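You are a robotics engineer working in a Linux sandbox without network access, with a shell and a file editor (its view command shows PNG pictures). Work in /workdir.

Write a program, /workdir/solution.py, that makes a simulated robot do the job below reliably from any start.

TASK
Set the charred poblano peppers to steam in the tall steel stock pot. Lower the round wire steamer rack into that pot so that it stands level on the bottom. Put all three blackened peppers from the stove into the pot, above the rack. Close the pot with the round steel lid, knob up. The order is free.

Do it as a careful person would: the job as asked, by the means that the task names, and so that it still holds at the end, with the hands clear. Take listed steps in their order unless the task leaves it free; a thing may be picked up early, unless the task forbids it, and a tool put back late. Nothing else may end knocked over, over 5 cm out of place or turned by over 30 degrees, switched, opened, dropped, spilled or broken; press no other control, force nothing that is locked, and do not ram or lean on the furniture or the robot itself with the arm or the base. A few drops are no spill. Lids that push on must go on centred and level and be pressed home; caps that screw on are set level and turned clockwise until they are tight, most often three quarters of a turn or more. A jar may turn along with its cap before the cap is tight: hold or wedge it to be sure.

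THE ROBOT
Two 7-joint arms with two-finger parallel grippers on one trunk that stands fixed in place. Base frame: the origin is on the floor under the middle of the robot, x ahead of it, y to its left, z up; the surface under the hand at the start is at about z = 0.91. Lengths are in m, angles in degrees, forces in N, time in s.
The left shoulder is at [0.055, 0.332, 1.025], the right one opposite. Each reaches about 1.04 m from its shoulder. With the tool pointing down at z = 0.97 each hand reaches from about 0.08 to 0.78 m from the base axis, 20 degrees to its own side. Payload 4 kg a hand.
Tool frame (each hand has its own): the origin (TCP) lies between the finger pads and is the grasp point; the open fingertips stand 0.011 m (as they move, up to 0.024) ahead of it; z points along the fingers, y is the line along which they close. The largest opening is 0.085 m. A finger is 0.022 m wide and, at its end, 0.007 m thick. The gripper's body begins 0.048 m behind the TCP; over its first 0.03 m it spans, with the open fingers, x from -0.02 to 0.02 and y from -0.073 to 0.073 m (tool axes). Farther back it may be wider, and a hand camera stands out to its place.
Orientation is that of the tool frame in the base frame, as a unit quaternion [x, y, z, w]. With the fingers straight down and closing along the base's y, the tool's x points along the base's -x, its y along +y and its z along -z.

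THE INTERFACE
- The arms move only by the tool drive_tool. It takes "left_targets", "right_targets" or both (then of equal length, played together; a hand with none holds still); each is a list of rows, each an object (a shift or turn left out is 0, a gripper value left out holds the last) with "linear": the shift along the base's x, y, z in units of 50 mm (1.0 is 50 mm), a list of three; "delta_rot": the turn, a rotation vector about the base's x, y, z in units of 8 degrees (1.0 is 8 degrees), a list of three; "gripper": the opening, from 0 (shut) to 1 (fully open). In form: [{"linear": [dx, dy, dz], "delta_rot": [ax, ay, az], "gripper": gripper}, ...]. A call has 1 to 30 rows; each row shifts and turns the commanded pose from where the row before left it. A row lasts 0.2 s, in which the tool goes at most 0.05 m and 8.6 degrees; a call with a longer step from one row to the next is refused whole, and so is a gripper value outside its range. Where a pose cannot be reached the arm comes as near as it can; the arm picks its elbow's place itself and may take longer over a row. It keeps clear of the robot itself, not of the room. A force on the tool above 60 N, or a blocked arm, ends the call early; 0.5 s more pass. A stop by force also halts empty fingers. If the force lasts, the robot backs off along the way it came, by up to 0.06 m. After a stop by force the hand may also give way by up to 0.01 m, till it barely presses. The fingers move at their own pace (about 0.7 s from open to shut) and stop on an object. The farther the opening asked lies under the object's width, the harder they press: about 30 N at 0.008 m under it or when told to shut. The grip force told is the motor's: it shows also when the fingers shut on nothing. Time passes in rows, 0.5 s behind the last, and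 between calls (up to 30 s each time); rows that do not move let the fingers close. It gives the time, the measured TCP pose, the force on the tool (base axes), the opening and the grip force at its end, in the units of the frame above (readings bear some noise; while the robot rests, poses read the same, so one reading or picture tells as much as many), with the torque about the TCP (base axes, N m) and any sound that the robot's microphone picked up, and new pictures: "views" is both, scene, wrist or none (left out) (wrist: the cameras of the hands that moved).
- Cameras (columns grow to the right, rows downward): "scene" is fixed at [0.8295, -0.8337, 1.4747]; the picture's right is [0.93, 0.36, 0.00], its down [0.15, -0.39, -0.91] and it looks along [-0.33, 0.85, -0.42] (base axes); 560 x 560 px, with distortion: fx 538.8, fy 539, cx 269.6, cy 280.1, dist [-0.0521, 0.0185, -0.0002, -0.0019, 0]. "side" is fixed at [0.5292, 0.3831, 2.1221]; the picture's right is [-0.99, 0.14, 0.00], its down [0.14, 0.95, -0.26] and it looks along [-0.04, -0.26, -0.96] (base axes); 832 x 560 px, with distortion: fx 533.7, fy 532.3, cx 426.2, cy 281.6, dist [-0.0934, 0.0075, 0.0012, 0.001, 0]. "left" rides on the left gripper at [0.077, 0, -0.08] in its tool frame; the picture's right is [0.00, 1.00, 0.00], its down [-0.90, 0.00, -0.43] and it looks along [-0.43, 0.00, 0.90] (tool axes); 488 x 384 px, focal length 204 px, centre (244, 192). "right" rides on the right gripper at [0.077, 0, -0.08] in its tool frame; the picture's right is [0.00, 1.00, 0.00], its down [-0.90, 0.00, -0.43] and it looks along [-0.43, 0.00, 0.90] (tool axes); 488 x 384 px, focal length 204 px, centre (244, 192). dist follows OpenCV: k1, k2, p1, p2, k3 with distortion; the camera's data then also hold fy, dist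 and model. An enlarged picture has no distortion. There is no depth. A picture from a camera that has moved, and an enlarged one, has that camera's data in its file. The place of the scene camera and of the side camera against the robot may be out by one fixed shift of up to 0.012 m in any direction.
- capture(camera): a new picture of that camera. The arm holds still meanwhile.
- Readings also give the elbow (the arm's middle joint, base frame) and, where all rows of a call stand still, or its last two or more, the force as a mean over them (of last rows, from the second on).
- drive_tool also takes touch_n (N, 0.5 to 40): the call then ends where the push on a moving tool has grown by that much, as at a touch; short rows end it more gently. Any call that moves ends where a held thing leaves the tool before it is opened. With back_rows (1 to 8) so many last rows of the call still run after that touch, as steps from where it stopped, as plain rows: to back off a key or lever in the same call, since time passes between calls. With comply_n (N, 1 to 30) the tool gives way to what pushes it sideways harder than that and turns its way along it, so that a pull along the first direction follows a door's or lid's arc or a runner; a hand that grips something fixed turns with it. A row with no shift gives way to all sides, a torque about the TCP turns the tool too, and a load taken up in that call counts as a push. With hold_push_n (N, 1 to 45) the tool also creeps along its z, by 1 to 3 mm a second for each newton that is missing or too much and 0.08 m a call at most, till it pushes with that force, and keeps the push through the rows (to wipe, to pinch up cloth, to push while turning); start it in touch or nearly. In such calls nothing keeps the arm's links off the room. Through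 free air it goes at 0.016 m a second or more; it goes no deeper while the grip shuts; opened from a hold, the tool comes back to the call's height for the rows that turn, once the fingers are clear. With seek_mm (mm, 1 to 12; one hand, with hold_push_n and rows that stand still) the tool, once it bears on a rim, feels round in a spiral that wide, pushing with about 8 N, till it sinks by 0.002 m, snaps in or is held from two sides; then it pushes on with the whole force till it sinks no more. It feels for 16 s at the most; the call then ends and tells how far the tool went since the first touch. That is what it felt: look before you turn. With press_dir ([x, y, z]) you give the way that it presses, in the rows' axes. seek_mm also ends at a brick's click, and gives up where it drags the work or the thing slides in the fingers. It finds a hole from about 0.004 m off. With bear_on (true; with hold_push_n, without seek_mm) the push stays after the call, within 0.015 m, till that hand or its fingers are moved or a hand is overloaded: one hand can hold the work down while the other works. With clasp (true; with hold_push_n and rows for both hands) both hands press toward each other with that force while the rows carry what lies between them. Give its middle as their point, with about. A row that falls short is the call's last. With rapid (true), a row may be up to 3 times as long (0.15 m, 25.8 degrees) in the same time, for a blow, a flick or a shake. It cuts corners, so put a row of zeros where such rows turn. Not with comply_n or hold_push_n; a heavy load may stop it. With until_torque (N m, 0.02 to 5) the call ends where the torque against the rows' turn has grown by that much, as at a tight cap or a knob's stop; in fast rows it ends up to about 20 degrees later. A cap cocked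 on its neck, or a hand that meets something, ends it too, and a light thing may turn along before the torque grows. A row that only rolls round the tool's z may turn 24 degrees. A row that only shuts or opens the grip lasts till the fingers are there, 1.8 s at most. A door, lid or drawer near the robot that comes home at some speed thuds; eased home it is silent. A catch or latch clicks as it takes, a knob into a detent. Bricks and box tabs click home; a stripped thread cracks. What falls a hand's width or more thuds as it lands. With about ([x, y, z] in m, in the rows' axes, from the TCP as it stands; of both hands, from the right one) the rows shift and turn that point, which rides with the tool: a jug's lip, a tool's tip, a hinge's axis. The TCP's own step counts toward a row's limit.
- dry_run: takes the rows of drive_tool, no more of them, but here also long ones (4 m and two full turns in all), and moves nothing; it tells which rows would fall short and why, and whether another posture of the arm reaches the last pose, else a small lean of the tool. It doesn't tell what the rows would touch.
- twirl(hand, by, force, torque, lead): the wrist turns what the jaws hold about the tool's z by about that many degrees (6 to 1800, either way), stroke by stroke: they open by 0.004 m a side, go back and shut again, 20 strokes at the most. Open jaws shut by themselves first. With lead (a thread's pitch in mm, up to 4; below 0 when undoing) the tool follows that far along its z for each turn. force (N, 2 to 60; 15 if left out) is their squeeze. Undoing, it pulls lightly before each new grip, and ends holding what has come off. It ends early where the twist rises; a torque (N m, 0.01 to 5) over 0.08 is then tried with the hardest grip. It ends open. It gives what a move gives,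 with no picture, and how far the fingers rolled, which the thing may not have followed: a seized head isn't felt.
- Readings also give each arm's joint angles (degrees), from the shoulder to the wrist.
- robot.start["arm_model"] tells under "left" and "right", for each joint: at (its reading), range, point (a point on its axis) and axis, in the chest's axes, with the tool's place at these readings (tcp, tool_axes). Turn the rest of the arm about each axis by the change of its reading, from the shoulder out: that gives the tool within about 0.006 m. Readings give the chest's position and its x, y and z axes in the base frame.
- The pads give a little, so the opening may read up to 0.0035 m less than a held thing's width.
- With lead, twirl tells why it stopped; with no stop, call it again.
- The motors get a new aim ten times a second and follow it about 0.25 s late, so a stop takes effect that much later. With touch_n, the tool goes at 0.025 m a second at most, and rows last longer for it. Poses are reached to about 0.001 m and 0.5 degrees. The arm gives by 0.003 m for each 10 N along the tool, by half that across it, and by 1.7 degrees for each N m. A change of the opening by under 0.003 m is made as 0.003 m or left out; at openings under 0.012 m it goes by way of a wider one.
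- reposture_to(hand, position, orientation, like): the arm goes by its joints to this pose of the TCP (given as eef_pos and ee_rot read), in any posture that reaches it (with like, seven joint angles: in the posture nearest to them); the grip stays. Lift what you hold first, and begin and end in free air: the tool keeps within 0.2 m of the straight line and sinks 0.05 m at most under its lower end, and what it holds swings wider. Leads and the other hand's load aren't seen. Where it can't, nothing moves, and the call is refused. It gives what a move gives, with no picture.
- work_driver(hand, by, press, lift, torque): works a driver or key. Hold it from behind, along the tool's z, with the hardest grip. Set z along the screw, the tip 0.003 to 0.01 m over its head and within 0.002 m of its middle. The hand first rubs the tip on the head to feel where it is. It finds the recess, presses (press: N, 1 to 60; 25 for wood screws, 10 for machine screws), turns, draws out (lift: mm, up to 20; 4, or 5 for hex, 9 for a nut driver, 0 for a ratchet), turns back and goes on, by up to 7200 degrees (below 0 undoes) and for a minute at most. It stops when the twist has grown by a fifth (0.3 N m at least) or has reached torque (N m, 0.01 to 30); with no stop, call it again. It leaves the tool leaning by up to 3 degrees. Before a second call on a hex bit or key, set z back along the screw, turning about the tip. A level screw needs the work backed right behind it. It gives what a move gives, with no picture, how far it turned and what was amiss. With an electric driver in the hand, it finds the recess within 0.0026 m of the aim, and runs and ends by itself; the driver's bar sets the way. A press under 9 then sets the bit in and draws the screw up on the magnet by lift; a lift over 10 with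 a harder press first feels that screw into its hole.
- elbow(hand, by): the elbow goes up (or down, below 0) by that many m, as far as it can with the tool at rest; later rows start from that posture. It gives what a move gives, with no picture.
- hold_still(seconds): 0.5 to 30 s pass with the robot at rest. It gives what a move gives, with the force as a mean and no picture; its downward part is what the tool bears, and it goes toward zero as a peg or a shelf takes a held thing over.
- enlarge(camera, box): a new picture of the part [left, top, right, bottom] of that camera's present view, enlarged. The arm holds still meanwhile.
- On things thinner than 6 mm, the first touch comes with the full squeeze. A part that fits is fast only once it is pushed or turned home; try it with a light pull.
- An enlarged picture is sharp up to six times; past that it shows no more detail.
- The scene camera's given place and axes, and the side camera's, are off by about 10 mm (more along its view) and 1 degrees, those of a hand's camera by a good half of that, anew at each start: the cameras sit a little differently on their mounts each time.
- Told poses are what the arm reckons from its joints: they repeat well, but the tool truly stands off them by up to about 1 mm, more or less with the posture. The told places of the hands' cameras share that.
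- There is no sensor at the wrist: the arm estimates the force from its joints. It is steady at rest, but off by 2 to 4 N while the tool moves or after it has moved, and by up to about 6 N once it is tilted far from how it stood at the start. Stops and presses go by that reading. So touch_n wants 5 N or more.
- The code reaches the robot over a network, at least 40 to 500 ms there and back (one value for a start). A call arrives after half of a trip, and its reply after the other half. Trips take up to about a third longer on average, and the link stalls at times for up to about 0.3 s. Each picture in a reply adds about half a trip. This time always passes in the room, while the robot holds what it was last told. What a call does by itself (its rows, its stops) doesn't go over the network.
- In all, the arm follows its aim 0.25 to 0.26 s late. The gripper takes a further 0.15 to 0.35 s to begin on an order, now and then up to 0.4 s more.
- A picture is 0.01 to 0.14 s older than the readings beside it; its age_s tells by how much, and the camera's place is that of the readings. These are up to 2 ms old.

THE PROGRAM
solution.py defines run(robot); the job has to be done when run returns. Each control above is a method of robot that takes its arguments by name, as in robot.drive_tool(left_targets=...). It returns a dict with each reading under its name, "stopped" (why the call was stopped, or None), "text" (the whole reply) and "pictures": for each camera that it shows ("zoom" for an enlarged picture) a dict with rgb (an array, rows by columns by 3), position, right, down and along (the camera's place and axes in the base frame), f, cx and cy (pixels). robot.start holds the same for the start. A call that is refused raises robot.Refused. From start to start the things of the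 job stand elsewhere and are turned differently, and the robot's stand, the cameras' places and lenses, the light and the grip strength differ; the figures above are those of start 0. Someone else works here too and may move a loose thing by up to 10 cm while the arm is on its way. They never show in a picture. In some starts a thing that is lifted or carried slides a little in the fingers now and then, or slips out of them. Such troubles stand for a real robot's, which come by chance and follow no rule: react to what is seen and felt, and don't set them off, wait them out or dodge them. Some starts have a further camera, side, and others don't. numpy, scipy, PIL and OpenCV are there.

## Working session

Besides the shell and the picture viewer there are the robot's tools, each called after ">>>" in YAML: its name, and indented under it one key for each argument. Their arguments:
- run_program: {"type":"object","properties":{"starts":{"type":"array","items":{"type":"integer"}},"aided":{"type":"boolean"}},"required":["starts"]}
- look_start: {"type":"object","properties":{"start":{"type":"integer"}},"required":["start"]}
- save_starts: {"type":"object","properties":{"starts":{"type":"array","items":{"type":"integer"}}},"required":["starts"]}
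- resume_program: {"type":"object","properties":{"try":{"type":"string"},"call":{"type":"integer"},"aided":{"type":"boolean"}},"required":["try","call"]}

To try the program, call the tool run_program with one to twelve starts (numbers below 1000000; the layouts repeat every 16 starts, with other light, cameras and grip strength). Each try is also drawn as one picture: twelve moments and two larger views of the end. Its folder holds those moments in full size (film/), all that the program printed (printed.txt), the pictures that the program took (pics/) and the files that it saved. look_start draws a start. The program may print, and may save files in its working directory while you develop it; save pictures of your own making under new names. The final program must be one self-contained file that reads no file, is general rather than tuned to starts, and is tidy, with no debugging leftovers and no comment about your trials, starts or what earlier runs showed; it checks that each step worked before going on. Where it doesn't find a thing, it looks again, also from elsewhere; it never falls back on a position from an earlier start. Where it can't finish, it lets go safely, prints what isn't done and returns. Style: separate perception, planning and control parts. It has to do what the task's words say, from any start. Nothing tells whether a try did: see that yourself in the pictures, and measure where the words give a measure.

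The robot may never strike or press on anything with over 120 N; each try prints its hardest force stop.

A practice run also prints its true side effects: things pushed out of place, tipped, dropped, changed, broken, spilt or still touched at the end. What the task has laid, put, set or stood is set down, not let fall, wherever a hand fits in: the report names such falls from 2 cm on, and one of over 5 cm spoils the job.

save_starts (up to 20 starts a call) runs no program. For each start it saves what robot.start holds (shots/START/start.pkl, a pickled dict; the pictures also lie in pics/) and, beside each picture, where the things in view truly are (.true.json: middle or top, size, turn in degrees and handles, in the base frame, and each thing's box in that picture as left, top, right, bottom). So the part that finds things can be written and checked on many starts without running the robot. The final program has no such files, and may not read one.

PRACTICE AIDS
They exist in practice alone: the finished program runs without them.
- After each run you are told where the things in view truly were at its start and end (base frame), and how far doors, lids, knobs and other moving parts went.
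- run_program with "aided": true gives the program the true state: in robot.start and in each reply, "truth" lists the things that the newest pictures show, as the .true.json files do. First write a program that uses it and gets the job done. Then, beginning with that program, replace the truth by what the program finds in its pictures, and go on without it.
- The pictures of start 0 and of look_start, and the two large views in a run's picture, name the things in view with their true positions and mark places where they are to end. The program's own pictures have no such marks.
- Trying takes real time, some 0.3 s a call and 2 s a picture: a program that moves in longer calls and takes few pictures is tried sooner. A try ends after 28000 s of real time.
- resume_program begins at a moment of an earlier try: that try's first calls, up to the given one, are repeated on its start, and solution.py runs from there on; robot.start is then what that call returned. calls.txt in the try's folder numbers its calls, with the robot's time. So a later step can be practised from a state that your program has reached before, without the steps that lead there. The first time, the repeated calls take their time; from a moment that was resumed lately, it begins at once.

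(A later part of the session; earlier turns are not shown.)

```bash
cd /workdir/dev; wc -l parts/*.py; cat parts/00_head.py parts/10_view.py parts/12_outline.py
```

```text
  100 parts/00_head.py
  138 parts/10_view.py
  113 parts/12_outline.py
   59 parts/14_relief.py
   82 parts/16_peppers.py
   62 parts/20_reach.py
   42 parts/21_hand.py
   40 parts/22_grasp.py
   95 parts/24_plans.py
  160 parts/30_arm.py
  119 parts/38_scout.py
  222 parts/40_job.py
 1232 total
"""Steam three charred peppers: rack into the stock pot, peppers on it, lid on top."""
from collections import namedtuple

import cv2
import numpy as np
from scipy import ndimage, optimize
from scipy.spatial.transform import Rotation

FULL_OPENING = 0.085
CAMERA_PLACE = np.array([0.077, 0.0, -0.08])    # hand camera, tool frame
CAMERA_PITCH = 25.4                             # its angle to the fingers
CAMERA_AXES = np.array([[0, -0.903, -0.4296], [1, 0, 0], [0, -0.4296, 0.903]])  # columns: right, down, along
PICTURE_SIZE = np.array([488, 384])
FOCAL = 203.9
WORKTOP = 0.912
GRATE_TOP = WORKTOP + 0.038
TRAVEL_Z, CLEAR_Z = 1.20, 1.14
TOUCH = 6.0
RIM_Z, POT_INNER, POT_OUTER = WORKTOP + 0.19, 0.1135, 0.1212
RACK_RADIUS, RACK_HEIGHT, ROD_PITCH = 0.102, 0.037, 0.021
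RACK_OPENING = 0.051
POT_FLOOR, POT_HANDLES = WORKTOP + 0.005, 0.156
RACK_TOP = POT_FLOOR + RACK_HEIGHT + 0.001
LID_RADIUS, KNOB_RADIUS, KNOB_RISE = 0.1225, 0.0195, 0.044


class Trouble(Exception):
    """An attempt at a step has gone wrong."""


def unit(degrees):
    return np.array([np.cos(np.radians(degrees)), np.sin(np.radians(degrees))])


def bearing(vector):
    return np.degrees(np.arctan2(vector[1], vector[0]))


def wrap(degrees, period=360.0):
    return (degrees + period / 2) % period - period / 2


def spin(degrees):
    return Rotation.from_euler("z", degrees, degrees=True).as_matrix()


def at(xy, z):
    return np.array([xy[0], xy[1], z], float)


def lattice(*coordinates):
    return np.stack(np.meshgrid(*coordinates), axis=-1).reshape(-1, len(coordinates))


class Pose(namedtuple("Pose", "pos yaw lean")):
    """Tool pose. yaw is the bearing of the tool's x (the camera's side). lean swings the
    fingers from straight down toward that bearing and toward its left, in degrees."""
    DOWN = np.diag([1.0, -1.0, -1.0])

    def __new__(cls, pos, yaw, lean=(0.0, 0.0)):
        return super().__new__(cls, np.array(pos, float), float(yaw), np.array(lean, float))

    @classmethod
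    def from_axes(cls, pos, axes, near_yaw):
        z = axes[:, 2]
        tilt = np.arccos(np.clip(-z[2], -1, 1)) * z[:2] / max(np.hypot(*z[:2]), 1e-9)
        upright = Rotation.from_rotvec([-tilt[1], tilt[0], 0]).as_matrix() @ axes
        yaw = near_yaw + wrap(bearing(upright[:, 0]) - near_yaw)
        return cls(pos, yaw, spin(-yaw)[:2, :2] @ np.degrees(tilt))

    @property
    def axes(self):
        swing = Rotation.from_rotvec([self.lean[1], -self.lean[0], 0], degrees=True)
        return spin(self.yaw) @ swing.as_matrix() @ self.DOWN

    def to(self, pos):
        return Pose(pos, self.yaw, self.lean)

    def at_height(self, z):
        return self.to(at(self.pos, z))

    def toward(self, other, share):
        return Pose(*(a + share * (b - a) for a, b in zip(self, other)))

    def carry(self, points):
        """Points of the tool frame in the base frame."""
        return points @ self.axes.T + self.pos

    def local(self, points):
        """Points of the base frame in the tool frame."""
        return (points - self.pos) @ self.axes

    def backed_off(self, distance):
        return self.to(self.pos - distance * self.axes[:, 2])


def fingertip_lead(opening):
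    """How far the fingertips stand ahead of the TCP; the fingers swing on 57 mm links."""
    return np.sqrt(0.057 ** 2 - (opening / 2 - 0.0055) ** 2) - 0.0324


class View:
    """A hand camera's picture. mount is the camera's error on its bracket: a shift and a
    rotation vector in its own axes."""

    def __init__(self, picture, opening, mount):
        self.picture = picture
        self.rgb = picture["rgb"].astype(np.float32)
        self.grey = np.log(self.rgb.mean(axis=2) + 8)
        self.lens = np.array([[picture["f"], 0, picture["cx"] - 0.5],
                              [0, picture["f"], picture["cy"] - 0.5], [0, 0, 1]])
        self.remount(mount)
        self.clear = np.ones_like(self.grey)
        self._mask_fingers(opening)
        self._edges = {}

    def remount(self, mount):
        told = np.array([self.picture[name] for name in ("right", "down", "along")]).T
        self.origin = self.picture["position"] + told @ mount[:3]
        self.axes = told @ Rotation.from_rotvec(mount[3:]).as_matrix()
        self.tool_axes = told @ CAMERA_AXES.T
        self.tool_pos = self.picture["position"] - self.tool_axes @ CAMERA_PLACE

    def project(self, points):
        seen = (points - self.origin) @ self.axes @ self.lens.T
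        return seen[..., :2] / np.maximum(seen[..., 2:], 1e-3)

    def rays(self, pixels):
        return np.insert(pixels, 2, 1, axis=-1) @ np.linalg.inv(self.lens).T @ self.axes.T

    def to_level(self, z):
        """Homography from the picture to (x, y) on the level plane at z."""
        x, y, height = self.origin - [0, 0, z]
        return np.linalg.inv(self.lens @ self.axes.T @ [[1, 0, -x], [0, 1, -y], [0, 0, -height]])

    def mask(self, points, margin, keep=False):
        """Disregard the convex body round the points or, with keep, all but it."""
        inside = np.zeros(self.grey.shape, np.uint8)
        cv2.fillConvexPoly(inside, cv2.convexHull(self.project(points.reshape(-1, 3)).astype(np.int32)), 1)
        wanted = inside if keep else 1 - inside
        self.clear *= cv2.distanceTransform(wanted, cv2.DIST_L2, 3) > margin * self.lens[0, 0]
        return self

    def _mask_fingers(self, opening):
        half, tip = opening / 2, fingertip_lead(opening)
        blocks = [((-0.03, 0.03), (-0.04, 0.04), (-0.06, -0.055))]
        for side in (-1, 1):
            blocks += [((-0.011, 0.011), (side * half, side * (half + 0.014)), (tip - 0.04, tip)),
                       ((-0.02, 0.02), (side * (half - 0.002), side * 0.075), (-0.065, tip - 0.043))]
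        for block in blocks:
            self.mask(lattice(*block) @ self.tool_axes.T + self.tool_pos, 0.035)

    def edges(self, spread):
        """Per pixel: the doubled-angle direction of edges, spread over some pixels, and clear."""
        level = round(2 * np.log2(max(spread, 0.5)))
        if level not in self._edges:
            gy, gx = np.gradient(blur(self.grey, 0.8))
            field = np.dstack([gx ** 2 - gy ** 2, 2 * gx * gy]) / (gx ** 2 + gy ** 2 + 0.03 ** 2)[..., None]
            self._edges[level] = np.dstack([blur(field, 2 ** (level / 2)), self.clear])
        return self._edges[level]

    def texture(self, fine=0.8, coarse=2.5):
        """The picture's detail, evened out for brightness and contrast."""
        detail = blur(self.grey, fine) - blur(self.grey, coarse)
        return detail / np.sqrt(blur(detail ** 2, coarse) + 1e-4)


def blur(image, sigma):
    return cv2.GaussianBlur(image, (0, 0), sigma)


def sample(image, pixels):
    """Bilinear values of an image at pixels of shape (rows, columns, 2); 0 outside."""
    return cv2.remap(image, pixels.astype(np.float32), None, cv2.INTER_LINEAR)


def warp(image, homography, shape):
    """The image resampled to shape; homography leads from the result to the image."""
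    return cv2.warpPerspective(image, homography, shape[::-1], flags=cv2.INTER_LINEAR | cv2.WARP_INVERSE_MAP)


def track_corners(views):
    """Corners of the first view and where they are in the others (NaN where lost)."""
    def trackable(view):
        detail = blur(view.grey, 0.7) - blur(view.grey, 6)
        return np.clip(128 + 60 * detail / np.sqrt(blur(detail ** 2, 8) + 1e-3), 0, 255).astype(np.uint8)

    first, base = views[0], trackable(views[0])
    room = cv2.erode(first.clear, np.ones((15, 15)), borderValue=0).astype(np.uint8)
    corners = cv2.goodFeaturesToTrack(base, 500, 0.03, 8, mask=room, blockSize=7)
    tracks = []
    for view in views[1:]:
        homography = np.linalg.inv(view.to_level(WORKTOP)) @ first.to_level(WORKTOP)
        other = warp(trackable(view), homography, base.shape)
        there, found, _ = cv2.calcOpticalFlowPyrLK(base, other, corners, None, winSize=(15, 15), maxLevel=2)
        back, _, _ = cv2.calcOpticalFlowPyrLK(other, base, there, None, winSize=(15, 15), maxLevel=2)
        pixels = cv2.perspectiveTransform(there, homography)
        seen = sample(cv2.erode(view.clear, np.ones((15, 15)), borderValue=0), pixels)[:, 0] > 0.99
        good = seen & (found[:, 0] > 0) & (np.linalg.norm(back - corners, axis=2)[:, 0] < 0.5)
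        tracks.append(np.where(good[:, None], pixels[:, 0], np.nan))
    tracks = np.array(tracks)
    keep = np.isfinite(tracks[..., 0]).sum(axis=0) >= 3
    return corners[keep, 0].astype(float), tracks[:, keep]


def calibrate(views):
    """The mount error that makes the corners tracked through the views meet in space."""
    corners, tracks = track_corners(views)
    seen = np.isfinite(tracks[..., :1])
    tracks = np.nan_to_num(tracks)
    spread = np.repeat([0.006, 0.012], 3)

    def misses(mount, nearness):
        for view in views:
            view.remount(mount)
        points = views[0].origin + views[0].rays(corners) / nearness[:, None]
        return (np.array([view.project(points) for view in views[1:]]) - tracks) * seen

    mount = np.zeros(6)
    nearness = np.full(len(corners), 1 / (views[0].origin[2] - WORKTOP))
    for scale in np.geomspace(6, 0.4, 25):
        miss = misses(mount, nearness)
        weight = 1 / (1 + np.sum(miss ** 2, axis=2, keepdims=True) / scale ** 2) ** 2 / scale ** 2
        by_mount = np.stack([(misses(mount + step, nearness) - miss) / 1e-5 for step in 1e-5 * np.eye(6)], axis=-1)
        by_depth = (misses(mount, nearness + 1e-4) - miss) / 1e-4
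        depth_depth = np.sum(weight * by_depth ** 2, axis=(0, 2)) + 1e-2
        depth_miss = np.sum(weight * by_depth * miss, axis=(0, 2))
        mixed = np.einsum("vpc,vpcm->pm", weight * by_depth, by_mount)
        normal = (np.einsum("vpcm,vpcn->mn", weight[..., None] * by_mount, by_mount)
                  - mixed.T @ (mixed / depth_depth[:, None]) + np.diag(spread ** -2))
        slope = (np.einsum("vpc,vpcm->m", weight * miss, by_mount)
                 - mixed.T @ (depth_miss / depth_depth) + mount / spread ** 2)
        step = -np.linalg.solve(normal, slope)
        mount = mount + step
        nearness = np.clip(nearness - (depth_miss + mixed @ step) / depth_depth, 0.3, 8)
    agreeing = np.sum((np.linalg.norm(misses(mount, nearness), axis=2) < 0.7) & seen[..., 0])
    return mount, agreeing


def ring(radius, z=0.0, count=90):
    """An outline: short strokes of shape (count, 2 ends, 3)."""
    angles = np.linspace(0, 2 * np.pi, count, endpoint=False)[:, None] + [0, 1e-3 / radius]
    return np.stack([radius * np.cos(angles), radius * np.sin(angles), np.full(angles.shape, z)], axis=-1)


def rods(offsets):
    """An outline of chords of the rack, running along x."""
    return np.array([[[x, y, 0], [x + 1e-3, y, 0]] for y in offsets for x in np.arange(-0.09, 0.095, 0.01)
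                     if np.hypot(x, y) < RACK_RADIUS - 0.008])


# z is the height of a thing's rim when it stands on the worktop; outlines are given from there.
Kind = namedtuple("Kind", "name z radius has_turn rim outline")
POT_RIM = np.vstack([ring(POT_OUTER), ring(POT_INNER)])
RACK_RIM, RACK_RODS = ring(RACK_RADIUS, count=140), rods(ROD_PITCH * np.arange(-4, 5))
LID_RIM, LID_KNOB = ring(LID_RADIUS), ring(KNOB_RADIUS, KNOB_RISE, 30)
POT = Kind("pot", RIM_Z, POT_OUTER, False, POT_RIM, POT_RIM)
RACK = Kind("rack", WORKTOP + RACK_HEIGHT, RACK_RADIUS, True, RACK_RIM, np.vstack([RACK_RIM, RACK_RODS]))
LID = Kind("lid", WORKTOP + 0.012, LID_RADIUS, False, LID_RIM, np.vstack([LID_RIM, LID_KNOB]))


class Sighting(namedtuple("Sighting", "pos axes score")):
    """Where the middle of a thing's rim is, how it is turned and how well the picture agrees."""

    def held_by(self, pose):
        return Sighting(pose.local(self.pos), pose.axes.T @ self.axes, self.score)

    def carried_by(self, pose):
        return Sighting(pose.carry(self.pos), pose.axes @ self.axes, self.score)

    def points(self, outline):
        return outline[:, 0] @ self.axes.T + self.pos

    def match(self, view, outline):
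        """How well the view agrees with a part of the thing's outline."""
        return agreement([view], outline @ self.axes.T, self.pos[None], 0.001)[0]

    @property
    def tilt(self):
        return np.degrees(np.arccos(np.clip(self.axes[2, 2], -1, 1)))


def agreement(views, outline, places, slack):
    """How well picture edges run along the outline (give or take slack), for each place."""
    total, weight = np.zeros(len(places)), np.zeros(len(places))
    for view in views:
        distance = view.origin[2] - places[0, 2] - outline[0, 0, 2]
        edges = view.edges(slack * view.lens[0, 0] / max(distance, 0.08))
        for first in range(0, len(places), 4000):
            part = slice(first, first + 4000)
            pixels = view.project((places[part, None, None] + outline).astype(np.float32))
            du, dv = np.moveaxis(pixels[:, :, 1] - pixels[:, :, 0], -1, 0)
            cos2, sin2, clear = np.moveaxis(sample(edges, pixels[:, :, 0]), -1, 0)
            along = (cos2 * (dv ** 2 - du ** 2) - sin2 * 2 * du * dv) / (du ** 2 + dv ** 2 + 1e-12)
            total[part] += np.sum(along * clear, axis=1)
            weight[part] += np.sum(clear, axis=1)
    return total / np.maximum(weight, 0.5 * len(outline))


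def refine(views, outline, guess, free, slacks=(0.003, 0.0015, 0.0008)):
    """Climb to the best fit. free picks from x, y, z and the turns about them."""
    def moved(values):
        change = np.zeros(6)
        change[list(free)] = values
        return guess.pos + change[:3], Rotation.from_rotvec(change[3:] * 10).as_matrix() @ guess.axes

    def misfit(values, slack):
        pos, axes = moved(values)
        return -agreement(views, outline @ axes.T, pos[None], slack)[0]

    values = np.zeros(len(free))
    for slack in slacks:
        simplex = values + slack * np.vstack([np.zeros(len(free)), np.diag(np.where(values > 0, -1, 1))])
        best = optimize.minimize(misfit, values, (slack,), "Nelder-Mead", bounds=[(-0.04, 0.04)] * len(free),
                                 options={"initial_simplex": simplex, "xatol": 1e-4, "fatol": 1e-3})
        values = best.x
    return Sighting(*moved(values), -best.fun)


def find_round(views, kind, middle, span, count=3):
    """The best matches of a level thing within span of middle, best first."""
    places = lattice(*(np.arange(c - s, c + s, 0.005) for c, s in zip(middle, np.broadcast_to(span, 2))), [kind.z])
    scores = agreement(views, kind.rim[::2], places, 0.0025)
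    found = []
    for _ in range(count):
        peak = places[scores.argmax()]
        scores[np.linalg.norm(places - peak, axis=1) < 0.025] = -1
        seen = refine(views, kind.rim, Sighting(peak, np.eye(3), 0), (0, 1))
        turns = [spin(yaw) for yaw in range(0, 180, 2)] if kind.has_turn else [np.eye(3)]
        axes = max(turns, key=lambda turn: agreement(views, kind.outline @ turn.T, seen.pos[None], 0.0015)[0])
        found.append(refine(views, kind.outline, Sighting(seen.pos, axes, 0), (0, 1, 5)[:2 + kind.has_turn]))
    return sorted(found, key=lambda seen: -seen.score)


def find_standing(view, kind, near, span):
    """The best match of a level thing in a close view, its height told by its size."""
    seen = find_round([view], kind, near[:2], span)[0]
    return refine([view], kind.outline, seen, (0, 1, 2, 5)[:3 + kind.has_turn])


def find_tilted(views, kind, expected):
    """The best match near the expected sighting, at any height and tilt."""
    free = range(5 + kind.has_turn)
    nudges = np.vstack([np.eye(3), -np.eye(3)])
    guesses = [expected] + [expected._replace(pos=expected.pos + 0.008 * nudge) for nudge in nudges]
    guesses += [expected._replace(axes=Rotation.from_rotvec(0.2 * nudge).as_matrix() @ expected.axes)
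                for nudge in nudges if nudge[2] == 0]
    rough = sorted((refine(views, kind.rim, guess, range(5), (0.006, 0.003)) for guess in guesses),
                   key=lambda seen: -seen.score)
    return max((refine(views, kind.outline, start, free) for start in [expected] + rough[:3]),
               key=lambda seen: seen.score)
```

```bash
cd /workdir/dev; cat parts/14_relief.py parts/16_peppers.py; cat t16.py
```

```text
def sweep(views, levels, window):
    """For each pixel of the first view, the level at which most other views look the same."""
    def mean(image):
        return cv2.blur(image, (window, window))

    layers = [np.dstack([view.texture(), blur(view.grey, 0.8), view.clear]) for view in views]
    guide = layers[0][..., 1]
    guide_mean = mean(guide)
    guide_spread = mean(guide ** 2) - guide_mean ** 2 + 0.008
    best, height = np.full(guide.shape, np.inf), np.zeros(guide.shape, np.float32)
    for z in levels:
        costs = []
        for view, layer in zip(views[1:], layers[1:]):
            other = warp(layer, np.linalg.inv(view.to_level(z)) @ views[0].to_level(z), guide.shape)
            gap = np.abs(other - layers[0])
            cost = np.minimum(gap[..., 0], 1.2) + 2 * np.minimum(gap[..., 1], 0.3)
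            costs.append(blur(np.where(other[..., 2] > 0.99, cost, 0.9), 1.0))
        cost = np.sort(costs, axis=0)[:len(costs) * 2 // 3].mean(axis=0)
        slope = (mean(guide * cost) - guide_mean * mean(cost)) / guide_spread     # a guided filter
        cost = mean(slope) * guide + mean(mean(cost) - slope * guide_mean)
        height[cost < best] = z
        best = np.minimum(best, cost)
    return cv2.medianBlur(height, 5)


class Relief:
    """Height and colour of what lies in a square round middle, indexed by x and y."""
    CELL = 0.0015

    def __init__(self, views, middle, half, levels):
        first = views[0]
        window = int(0.0037 * first.lens[0, 0] / (first.origin[2] - levels[len(levels) // 2])) * 2 + 1
        height = sweep(views, levels, max(window, 7))
        rows, columns = np.nonzero(first.clear)
        rays = first.rays(np.column_stack([columns, rows]).astype(float))
        z = height[rows, columns]
        points = first.origin + rays * ((z - first.origin[2]) / rays[:, 2])[:, None]
        self.corner, size = np.asarray(middle[:2]) - half, int(2 * half / self.CELL) + 1
        cells = np.rint(self.index(points[:, :2])).astype(int)
        order = [i for i in np.argsort(z) if 0 <= cells[i, 0] < size and 0 <= cells[i, 1] < size]
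        self.height, self.rgb = np.zeros((size, size), np.float32), np.zeros((size, size, 3), np.float32)
        self.height[tuple(cells[order].T)] = z[order]
        self.rgb[tuple(cells[order].T)] = blur(first.rgb, 1)[rows, columns][order]
        gap, nearest = ndimage.distance_transform_edt(self.height == 0, return_indices=True)
        self.rgb = self.rgb[tuple(nearest)]
        self.height = np.where(gap < 1.5, self.height[tuple(nearest)], levels[0]).astype(np.float32)
        self.brightness = np.median(first.rgb.mean(axis=2))

    def index(self, xy):
        return (xy - self.corner) / self.CELL

    def place(self, index):
        return self.corner + np.asarray(index) * self.CELL

    def read(self, layer, xy):
        """A layer's values at places of shape (rows, columns, 2)."""
        return sample(layer.astype(np.float32), self.index(xy)[..., ::-1])


class Pepper(namedtuple("Pepper", "centre axis plane mask relief")):
    """A mound in a relief. axis is the bearing of its long way, plane the one that halves it."""

    def level(self, places):
        return self.plane[0] + (places - self.centre) @ self.plane[1:]

    @property
    def underside(self):
        """Points of the hidden side, taken to mirror the side that is seen."""
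        cells = np.argwhere(self.mask[::5, ::5]) * 5
        places = self.relief.place(cells)
        rise = np.clip(self.relief.height[tuple(cells.T)] - self.level(places), 0, 0.019)
        return np.column_stack([places, self.level(places) - rise])


def disc(diameter):
    cells = int(diameter / Relief.CELL) // 2 * 2 + 1
    return cv2.getStructuringElement(cv2.MORPH_ELLIPSE, (cells, cells))


def split_mounds(body, floor):
    """Labels of the mounds above floor that a saddle of some depth parts from each other."""
    step = np.ones((3, 3), np.uint8)

    def without_peaks(height, depth):
        flooded = height - depth
        for _ in range(len(height)):
            flooded = np.minimum(cv2.dilate(flooded, step), height)
        return flooded

    capped = without_peaks(body, 0.007)
    labels, count = ndimage.label((capped > without_peaks(capped, 1e-4)) & (body > floor))
    labels = labels.astype(np.uint16)
    for level in np.arange(body.max(), floor, -0.0002):
        labels = np.where((labels == 0) & (body > level), cv2.dilate(labels, step), labels)
    return labels, count


def find_peppers(relief):
    """The dark mounds of a pepper's size. Bars and stems are too thin to count."""
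    body = blur(cv2.morphologyEx(relief.height, cv2.MORPH_OPEN, disc(0.018)), 1.5)
    labels, count = split_mounds(body, GRATE_TOP - 0.01)
    peppers = []
    for label in range(1, count + 1):
        foot = min(body[labels == label].max() - 0.027, GRATE_TOP + 0.01)
        mask = ((labels == label) & (body > foot - 0.005) & (relief.height > foot)).astype(np.uint8)
        mask = cv2.morphologyEx(mask, cv2.MORPH_OPEN, disc(0.018)) > 0
        if not 0.0012 < mask.sum() * Relief.CELL ** 2 < 0.016:
            continue
        if not 0.15 < np.median(relief.rgb[mask].mean(axis=1)) / relief.brightness < 0.85:
            continue
        places, bulk = relief.place(np.argwhere(mask)), np.sqrt(ndimage.distance_transform_edt(mask)[mask])
        centre = np.average(places, axis=0, weights=bulk)
        axis = np.linalg.eigh(np.cov(places.T, aweights=bulk))[1][:, 1]
        plane = np.linalg.lstsq(np.insert(places - centre, 0, 1, axis=1), body[mask] - 0.009, rcond=None)[0]
        peppers.append(Pepper(centre, bearing(axis), plane, mask, relief))
    return peppers


def dark_share(view, pepper):
    """How much of the place where a pepper was found is dark in a new view."""
    cells = np.argwhere(cv2.erode(pepper.mask.astype(np.uint8), disc(0.008)))
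    points = np.column_stack([pepper.relief.place(cells), pepper.relief.height[tuple(cells.T)]])
    light = view.rgb.mean(axis=2)
    dark = (light < 0.7 * np.percentile(light[view.clear > 0], 70)) * view.clear
    return sample(dark, view.project(points[None])).sum() / max(sample(view.clear, view.project(points[None])).sum(), 1)


class Contents:
    """What lies in the pot: the ground that a pepper would land on, and the bulk above the rack."""

    def __init__(self, views, pot):
        for view in views:
            view.mask(pot.points(ring(POT_INNER)), 0.01, keep=True)
        self.pot, self.relief = pot, Relief(views, pot.pos, 0.135, np.arange(POT_FLOOR - 0.02, 1.05, 0.0025))
        cells = np.indices(self.relief.height.shape).transpose(1, 2, 0)
        within = np.linalg.norm(self.relief.place(cells) - pot.pos[:2], axis=-1) < POT_INNER - 0.006
        heap = cv2.morphologyEx(self.relief.height * within, cv2.MORPH_OPEN, disc(0.015))
        self.ground = cv2.dilate(heap, disc(0.012))
        self.bulk = np.sum(np.maximum(heap - RACK_TOP - 0.008, 0)) * Relief.CELL ** 2
from rep import *
D=pickle.load(open('scans.pkl','rb'))
def split2(body,floor,tau=60,sig=2.0):
    h=blur(body,sig);gx,gy=np.gradient(h,Relief.CELL);xx,xy=np.gradient(gx,Relief.CELL);yy=np.gradient(gy,Relief.CELL)[1]
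    hollow=((xx+yy)/2+np.hypot((xx-yy)/2,xy))
    convex=((hollow<tau)&(body>floor)).astype(np.uint8)
    labels,count=ndimage.label(cv2.morphologyEx(convex,cv2.MORPH_OPEN,disc(0.014)))
    gap,near=ndimage.distance_transform_edt(labels==0,return_indices=True)
    return np.where((gap*Relief.CELL<0.012)&(body>floor),labels[tuple(near)],0),count
def evaluate(kind,show=False):
    ok=miss=extra=0;bad=[];errs=[]
    for i,(run,n,k,r,tru) in enumerate(D):
        if k!=kind: continue
        r=rel(r);P=find_peppers(r);half=len(r.height)*r.CELL/2;mid=r.corner+half
        T={k:np.array(t['centre'][:2]) for k,t in tru.items()}
        b=[]
        for nm,c in T.items():
            if np.abs(c-mid).max()>half-0.055 or tru[nm]['centre'][2]>1.03: continue
            d=min([np.linalg.norm(p.centre-c) for p in P]+[9])
            if d<0.02: ok+=1;errs.append(d)
            else: miss+=1;b.append('miss'+nm)
        for p in P:
            if np.abs(p.centre-mid).max()<half-0.055 and min(np.linalg.norm(p.centre-c) for c in T.values())>0.02: extra+=1;b.append('extra')
        if b: bad.append((i,b))
    print(kind,'ok',ok,'miss',miss,'extra',extra,'err %.4f'%np.mean(errs),bad if show else '')
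if __name__=='__main__':
    import h
    evaluate('close');evaluate('wide')
    for tau,sig in((20,2),(35,2),(60,2),(100,2),(20,3),(35,3),(60,1),(100,1)):
        h.split_mounds=lambda b,f:split2(b,f,tau,sig);print(tau,sig);evaluate('close');evaluate('wide')
```

```bash
cd /workdir/dev; cat parts/20_reach.py parts/21_hand.py parts/22_grasp.py parts/24_plans.py
```

```text
class Reach:
    """Where an arm can hold its tool, elbow up and with the wrist clear of wall cabinets."""
    WRIST_BEND = 112.0
    FOLDED = 0.28               # the least distance from shoulder to wrist
    HEADROOM = (0.62, 1.37)     # beyond this x the wrist stays under this z

    def __init__(self, start, side):
        model = start["arm_model"][side]
        joints = np.array(model["point"])
        self.shoulder = np.array(start["chest position"]) + joints[1] @ np.array(start["chest axes"])
        self.upper = np.linalg.norm(joints[3] - joints[1])
        self.fore = np.linalg.norm(joints[5] - joints[3])
        self.hand = np.linalg.norm(model["tcp"] - joints[5])

    def heading(self, pos):
        return bearing(pos[:2] - self.shoulder[:2])

    def distance(self, pos):
        return np.linalg.norm(pos[..., :2] - self.shoulder[:2], axis=-1)

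    def _allows(self, pos, fingers):
        wrist = pos - self.hand * fingers
        span = np.linalg.norm(wrist - self.shoulder, axis=1, keepdims=True)
        out = (wrist - self.shoulder) / span
        up = [0, 0, 1] - out * out[:, 2:]
        up /= np.linalg.norm(up, axis=1, keepdims=True)
        along = (span ** 2 + self.upper ** 2 - self.fore ** 2) / (2 * span)
        elbow = self.shoulder + along * out + np.sqrt(np.maximum(self.upper ** 2 - along ** 2, 0)) * up
        bend = np.sum((wrist - elbow) * fingers, axis=1) / self.fore
        x, z = self.HEADROOM
        return ((span[:, 0] < self.upper + self.fore - 0.010) & (span[:, 0] > self.FOLDED)
                & (bend > np.cos(np.radians(self.WRIST_BEND)))
                & (wrist[:, 0] < x + 2 * np.maximum(z - wrist[:, 2], 0)))

    def extra_lean(self, pose):
        """The least further lean away from the shoulder that brings a pose within reach."""
        extra = np.arange(0, 65, 0.25)
        lean = spin(pose.yaw)[:2, :2] @ pose.lean + np.outer(extra, unit(self.heading(pose.pos)))
        angle = np.radians(np.linalg.norm(lean, axis=1, keepdims=True))
        fingers = np.hstack([np.radians(lean) * np.sinc(angle / np.pi), -np.cos(angle)])
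        allowed = self._allows(pose.pos, fingers)
        return extra[allowed.argmax()] if allowed.any() else np.inf

    def fit(self, pose):
        extra = self.extra_lean(pose)
        if np.isinf(extra):
            raise Trouble(f"{np.round(pose.pos, 2)} is out of reach")
        return Pose(pose.pos, pose.yaw, pose.lean + extra * unit(self.heading(pose.pos) - pose.yaw))

    def viewpoint(self, target, camera_z, shift=(0.0, 0.0), stand_off=0.0):
        """A pose with the camera as nearly over the target as reach and the fingers allow."""
        yaw = self.heading(target)
        for back in np.arange(stand_off, 0.4, 0.01):
            camera = at(target[:2] - back * unit(yaw) + shift, camera_z)
            sight = np.degrees(np.arctan2(back, camera_z - target[2]))
            aim = Pose(camera, yaw, (sight + CAMERA_PITCH - 11, 0))
            pose = aim.to(camera - aim.axes @ CAMERA_PLACE)
            if self.extra_lean(pose) == 0:
                return pose
        raise Trouble(f"no view of {np.round(target, 2)}")



def hand_hull(opening):
    """Points on the outside of fingers, linkage, cameras and wrist, in the tool frame."""
    finger, linkage = opening / 2 + 0.013, 0.064 + 0.009 * opening / FULL_OPENING
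    blocks = [((-0.011, 0.011), (-finger, finger), (-0.03, fingertip_lead(opening))),
              ((-0.02, 0.02), (-linkage, linkage), (-0.095, -0.03)),
              ((0.065, 0.103), (-0.015, 0.015), (-0.116, -0.08)),
              ((0.0, 0.076), (-0.045, 0.045), (-0.167, -0.14)),
              ((-0.056, 0.0), (-0.02, 0.02), (-0.122, -0.085))]
    wrist = [ring(0.039, z, 10)[:, 0] for z in np.arange(-0.24, -0.09, 0.02)]
    return np.vstack([lattice(x, y, np.linspace(*z, 4)) for x, y, z in blocks] + wrist)


def room_inside(pot, points):
    """The least distance to the pot's wall of points (..., n, 3) that are down in the pot."""
    room = POT_INNER - np.linalg.norm(points[..., :2] - pot.pos[:2], axis=-1)
    return np.min(room + 4 * np.maximum(points[..., 2] - RIM_Z - 0.005, 0), axis=-1)


def room_outside(pot, points):
    """The least distance of points beside the pot to its wall and handles."""
    return np.min(np.linalg.norm(points[:, :2] - pot.pos[:2], axis=1) - POT_HANDLES
                  + 4 * np.maximum(points[:, 2] - RIM_Z, 0))


def shortfall(value, wanted, scale):
    return (np.maximum(wanted - value, 0) / scale) ** 2


def both_ways(reach, pos, axis):
    """The yaws along an axis that the wrist can take."""
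    heading = reach.heading(pos)
    turns = (wrap(axis - heading), wrap(axis + 180 - heading))
    return [heading + turn for turn in turns if abs(turn) < 125]


def pose_for(held, pos, yaw):
    """The tool pose at a yaw that sets a held round thing level, its middle at pos."""
    level = Pose.from_axes(np.zeros(3), held.axes.T, 0)
    pose = Pose(np.zeros(3), yaw, level.lean)
    return pose.to(pos - pose.carry(held.pos))


Grasp = namedtuple("Grasp", "cost pose opening width")


def pinches_at(pepper, axis, offset):
    """The pinches across a pepper at an offset along the given axis from its middle."""
    relief = pepper.relief
    along, across = np.arange(-0.011, 0.0111, 0.001), np.arange(-0.08, 0.0801, 0.001)
    middle = pepper.centre + offset * unit(axis)
    places = middle + along[:, None, None] * unit(axis) + across[:, None] * unit(axis + 90)
    height, own = relief.read(relief.height, places), relief.read(pepper.mask, places) > 0.5
    if not own.any(axis=1).all():
        return
    ridge = np.nanpercentile(np.where(own, height, np.nan), 75, axis=1, keepdims=True)
    top = np.median(ridge)
    ideal = np.clip(top - pepper.level(places[own]).min() + 0.012, 0.031, 0.049)
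    for depth in np.arange(ideal, 0.0185, -0.003):
        body = own & (height > ridge - max(depth - 0.015, 0.016))
        right, left = across[body.argmax(axis=1)], across[::-1][body[:, ::-1].argmax(axis=1)]
        width, centre = left.max() - right.min(), (left.max() + right.min()) / 2
        plays = np.arange(0.003, min(0.01, (FULL_OPENING - width) / 2) + 1e-4, 0.001)
        if len(plays) == 0:
            continue
        slopes = np.polyfit(along, np.column_stack([left, right]), 1)[0]
        out = np.abs(across - centre) - width / 2 - plays[:, None, None]
        beside = height - np.interp(out, [0.007, 0.013, 0.014, 0.018], [0, 0.006, 0.02, 0.06])
        in_the_way = np.where(own, out > 0, out > -plays[:, None, None])
        fouled = np.sum(in_the_way * np.clip(beside - (top - depth), 0, 0.015), axis=2).mean(axis=1)
        costs = (fouled / 0.01 + ((ideal - depth) / 0.006) ** 2 + ((0.01 - plays) / 0.007) ** 2
                 + (offset / 0.02) ** 2 + (centre / 0.015) ** 2
                 + (np.sum(slopes) / 0.4) ** 2 + (np.diff(slopes)[0] / 0.6) ** 2)
        pos = at(middle + centre * unit(axis + 90), top - depth + fingertip_lead(width))
        yield Grasp(costs.min(), Pose(pos, axis), width + 2 * plays[costs.argmin()], width)


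def pinches(pepper):
    found = [grasp for turn in range(-20, 21, 5) for offset in np.arange(-0.045, 0.0451, 0.003)
             for grasp in pinches_at(pepper, pepper.axis + turn, offset)]
    return sorted(found, key=lambda grasp: grasp.cost)


def plan_rack_landing(reach, held, pot):
    """The cost and the pose of standing the held rack in the pot."""
    hull, plans = hand_hull(RACK_OPENING), []
    for turn in range(-120, 121, 10):
        level = pose_for(held, at(pot.pos, POT_FLOOR + RACK_HEIGHT), reach.heading(pot.pos) + turn)
        pose = reach.fit(level)
        cost = (shortfall(room_inside(pot, pose.carry(hull)), 0.014, 0.005) + (turn / 200) ** 2
                + np.sum((pose.lean - level.lean) ** 2) / 4 + reach.extra_lean(level.at_height(RIM_Z + 0.06)) / 20)
        plans.append((cost, pose))
    return min(plans, key=lambda plan: plan[0])


def plan_rack_pinch(reach, rack, pot):
    """A pinch on the three middle rods that can be reached here and fits into the pot."""
    hull, plans = hand_hull(RACK_OPENING), []
    for yaw in both_ways(reach, rack.pos, bearing(rack.axes[:, 0])):
        for back in (0.012, 0.018, 0.024, 0.03):
            pos = rack.pos - at(back * unit(yaw), -0.005)
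            for along in range(0, 25, 4):
                poses = (Pose(pos, yaw, (along, side)) for side in sorted(range(-30, 31), key=abs))
                pose = next((pose for pose in poses if reach.extra_lean(pose) == 0), None)
                if pose is not None:
                    cost = (plan_rack_landing(reach, rack.held_by(pose), pot)[0] + (back / 0.03) ** 2
                            + (pose.lean[1] / 10) ** 2 + (along / 30) ** 2
                            + shortfall(room_outside(pot, pose.carry(hull)), 0.015, 0.005))
                    plans.append(Grasp(cost, pose, RACK_OPENING, 2 * ROD_PITCH + 0.003))
    if not plans:
        raise Trouble("the rack is out of reach")
    return min(plans, key=lambda grasp: grasp.cost)


def plan_knob_pinch(reach, lid, pot):
    """A pinch on the lid's knob, leaning as the hand will have to over the pot."""
    lean = reach.extra_lean(Pose(at(pot.pos, TRAVEL_Z + 0.01), 0))
    pos, hull, plans = lid.pos + (KNOB_RISE + 0.005) * lid.axes[:, 2], hand_hull(FULL_OPENING), []
    for turn in range(-90, 91, 10):
        level = Pose(pos, reach.heading(pos) + turn, (lean, 0))
        if reach.extra_lean(level) == 0:
            cost = (turn / 90) ** 2 + shortfall(room_outside(pot, level.carry(hull)), 0.02, 0.005)
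            plans.append(Grasp(cost, level, 0.07, 2 * KNOB_RADIUS))
    if not plans:
        raise Trouble("the lid is out of reach")
    return min(plans, key=lambda grasp: grasp.cost)


def plan_pepper_pinch(reach, peppers, pot):
    """The pepper that is easiest to take, and the pinch for it."""
    plans = []
    for pepper in peppers:
        for grasp in pinches(pepper)[:20]:
            for yaw in both_ways(reach, grasp.pose.pos, grasp.pose.yaw):
                upright = Pose(grasp.pose.pos, yaw)
                lean = reach.extra_lean(upright)
                if lean < 30:
                    pose = reach.fit(upright)
                    cost = (grasp.cost + ((yaw - reach.heading(pose.pos)) / 200) ** 2 + (lean / 15) ** 2
                            + shortfall(room_outside(pot, pose.carry(hand_hull(grasp.opening))), 0.015, 0.005))
                    plans.append((pepper, grasp._replace(cost=cost, pose=pose)))
    if not plans:
        raise Trouble("no way to grip a pepper")
    return min(plans, key=lambda plan: plan[1].cost)


def plan_pepper_landing(reach, underside, opening, pot, contents, leave_room, margin):
    """The pose that lays a held pepper lowest in the pot, with a margin to the wall."""
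    offsets = lattice(*[np.arange(-0.07, 0.071, 0.007)] * 2, [0])
    places = offsets[np.linalg.norm(offsets, axis=1) < 0.07, None] + at(pot.pos, 0)
    hull = hand_hull(opening)
    tips = lattice((-0.011, 0, 0.011), np.outer((-1, 1), opening / 2 + np.array([0, 0.007])), [fingertip_lead(opening)])

    def resting_height(points):
        ground = contents.relief.read(contents.ground, points[..., :2] + contents.pot.pos[:2] - pot.pos[:2])
        return np.max(np.maximum(ground, RACK_TOP) - points[..., 2], axis=1)

    plans = []
    for turn, along, side in lattice(range(-105, 106, 15), (0, 8, 16), (-16, -8, 0, 8, 16)):
        pose = reach.fit(Pose(at(pot.pos, RACK_TOP + 0.03), reach.heading(pot.pos) + turn, (along, side)))
        body = places + underside @ pose.axes.T
        lying = resting_height(body)
        z = np.maximum(lying, resting_height(places + tips @ pose.axes.T))
        pos = places + z[:, None, None] * [0, 0, 1]
        middle = np.linalg.norm(body.mean(axis=1)[:, :2] - pot.pos[:2], axis=1)
        cost = ((lying + np.mean(body[..., 2], axis=1) - RACK_TOP) / 0.01 + (z - lying) / 0.005
                + shortfall(room_inside(pot, pos + hull @ pose.axes.T), margin, 0.004)
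                + shortfall(room_inside(pot, body), margin, 0.004)
                + np.sum((pose.lean / 20) ** 2) + (turn / 200) ** 2 - leave_room * middle / 0.015)
        plans.append((cost.min(), pose.to(pos[cost.argmin(), 0])))
    for _, pose in sorted(plans, key=lambda plan: plan[0]):
        way = [reach.fit(start.at_height(z)) for start in (pose, pose.backed_off(0.035))
               for z in np.arange(start.pos[2], RIM_Z, 0.02)]
        if all(room_inside(pot, step.carry(hull)) > 0.005 for step in way):
            return pose
    raise Trouble("no room for the hand in the pot")
```

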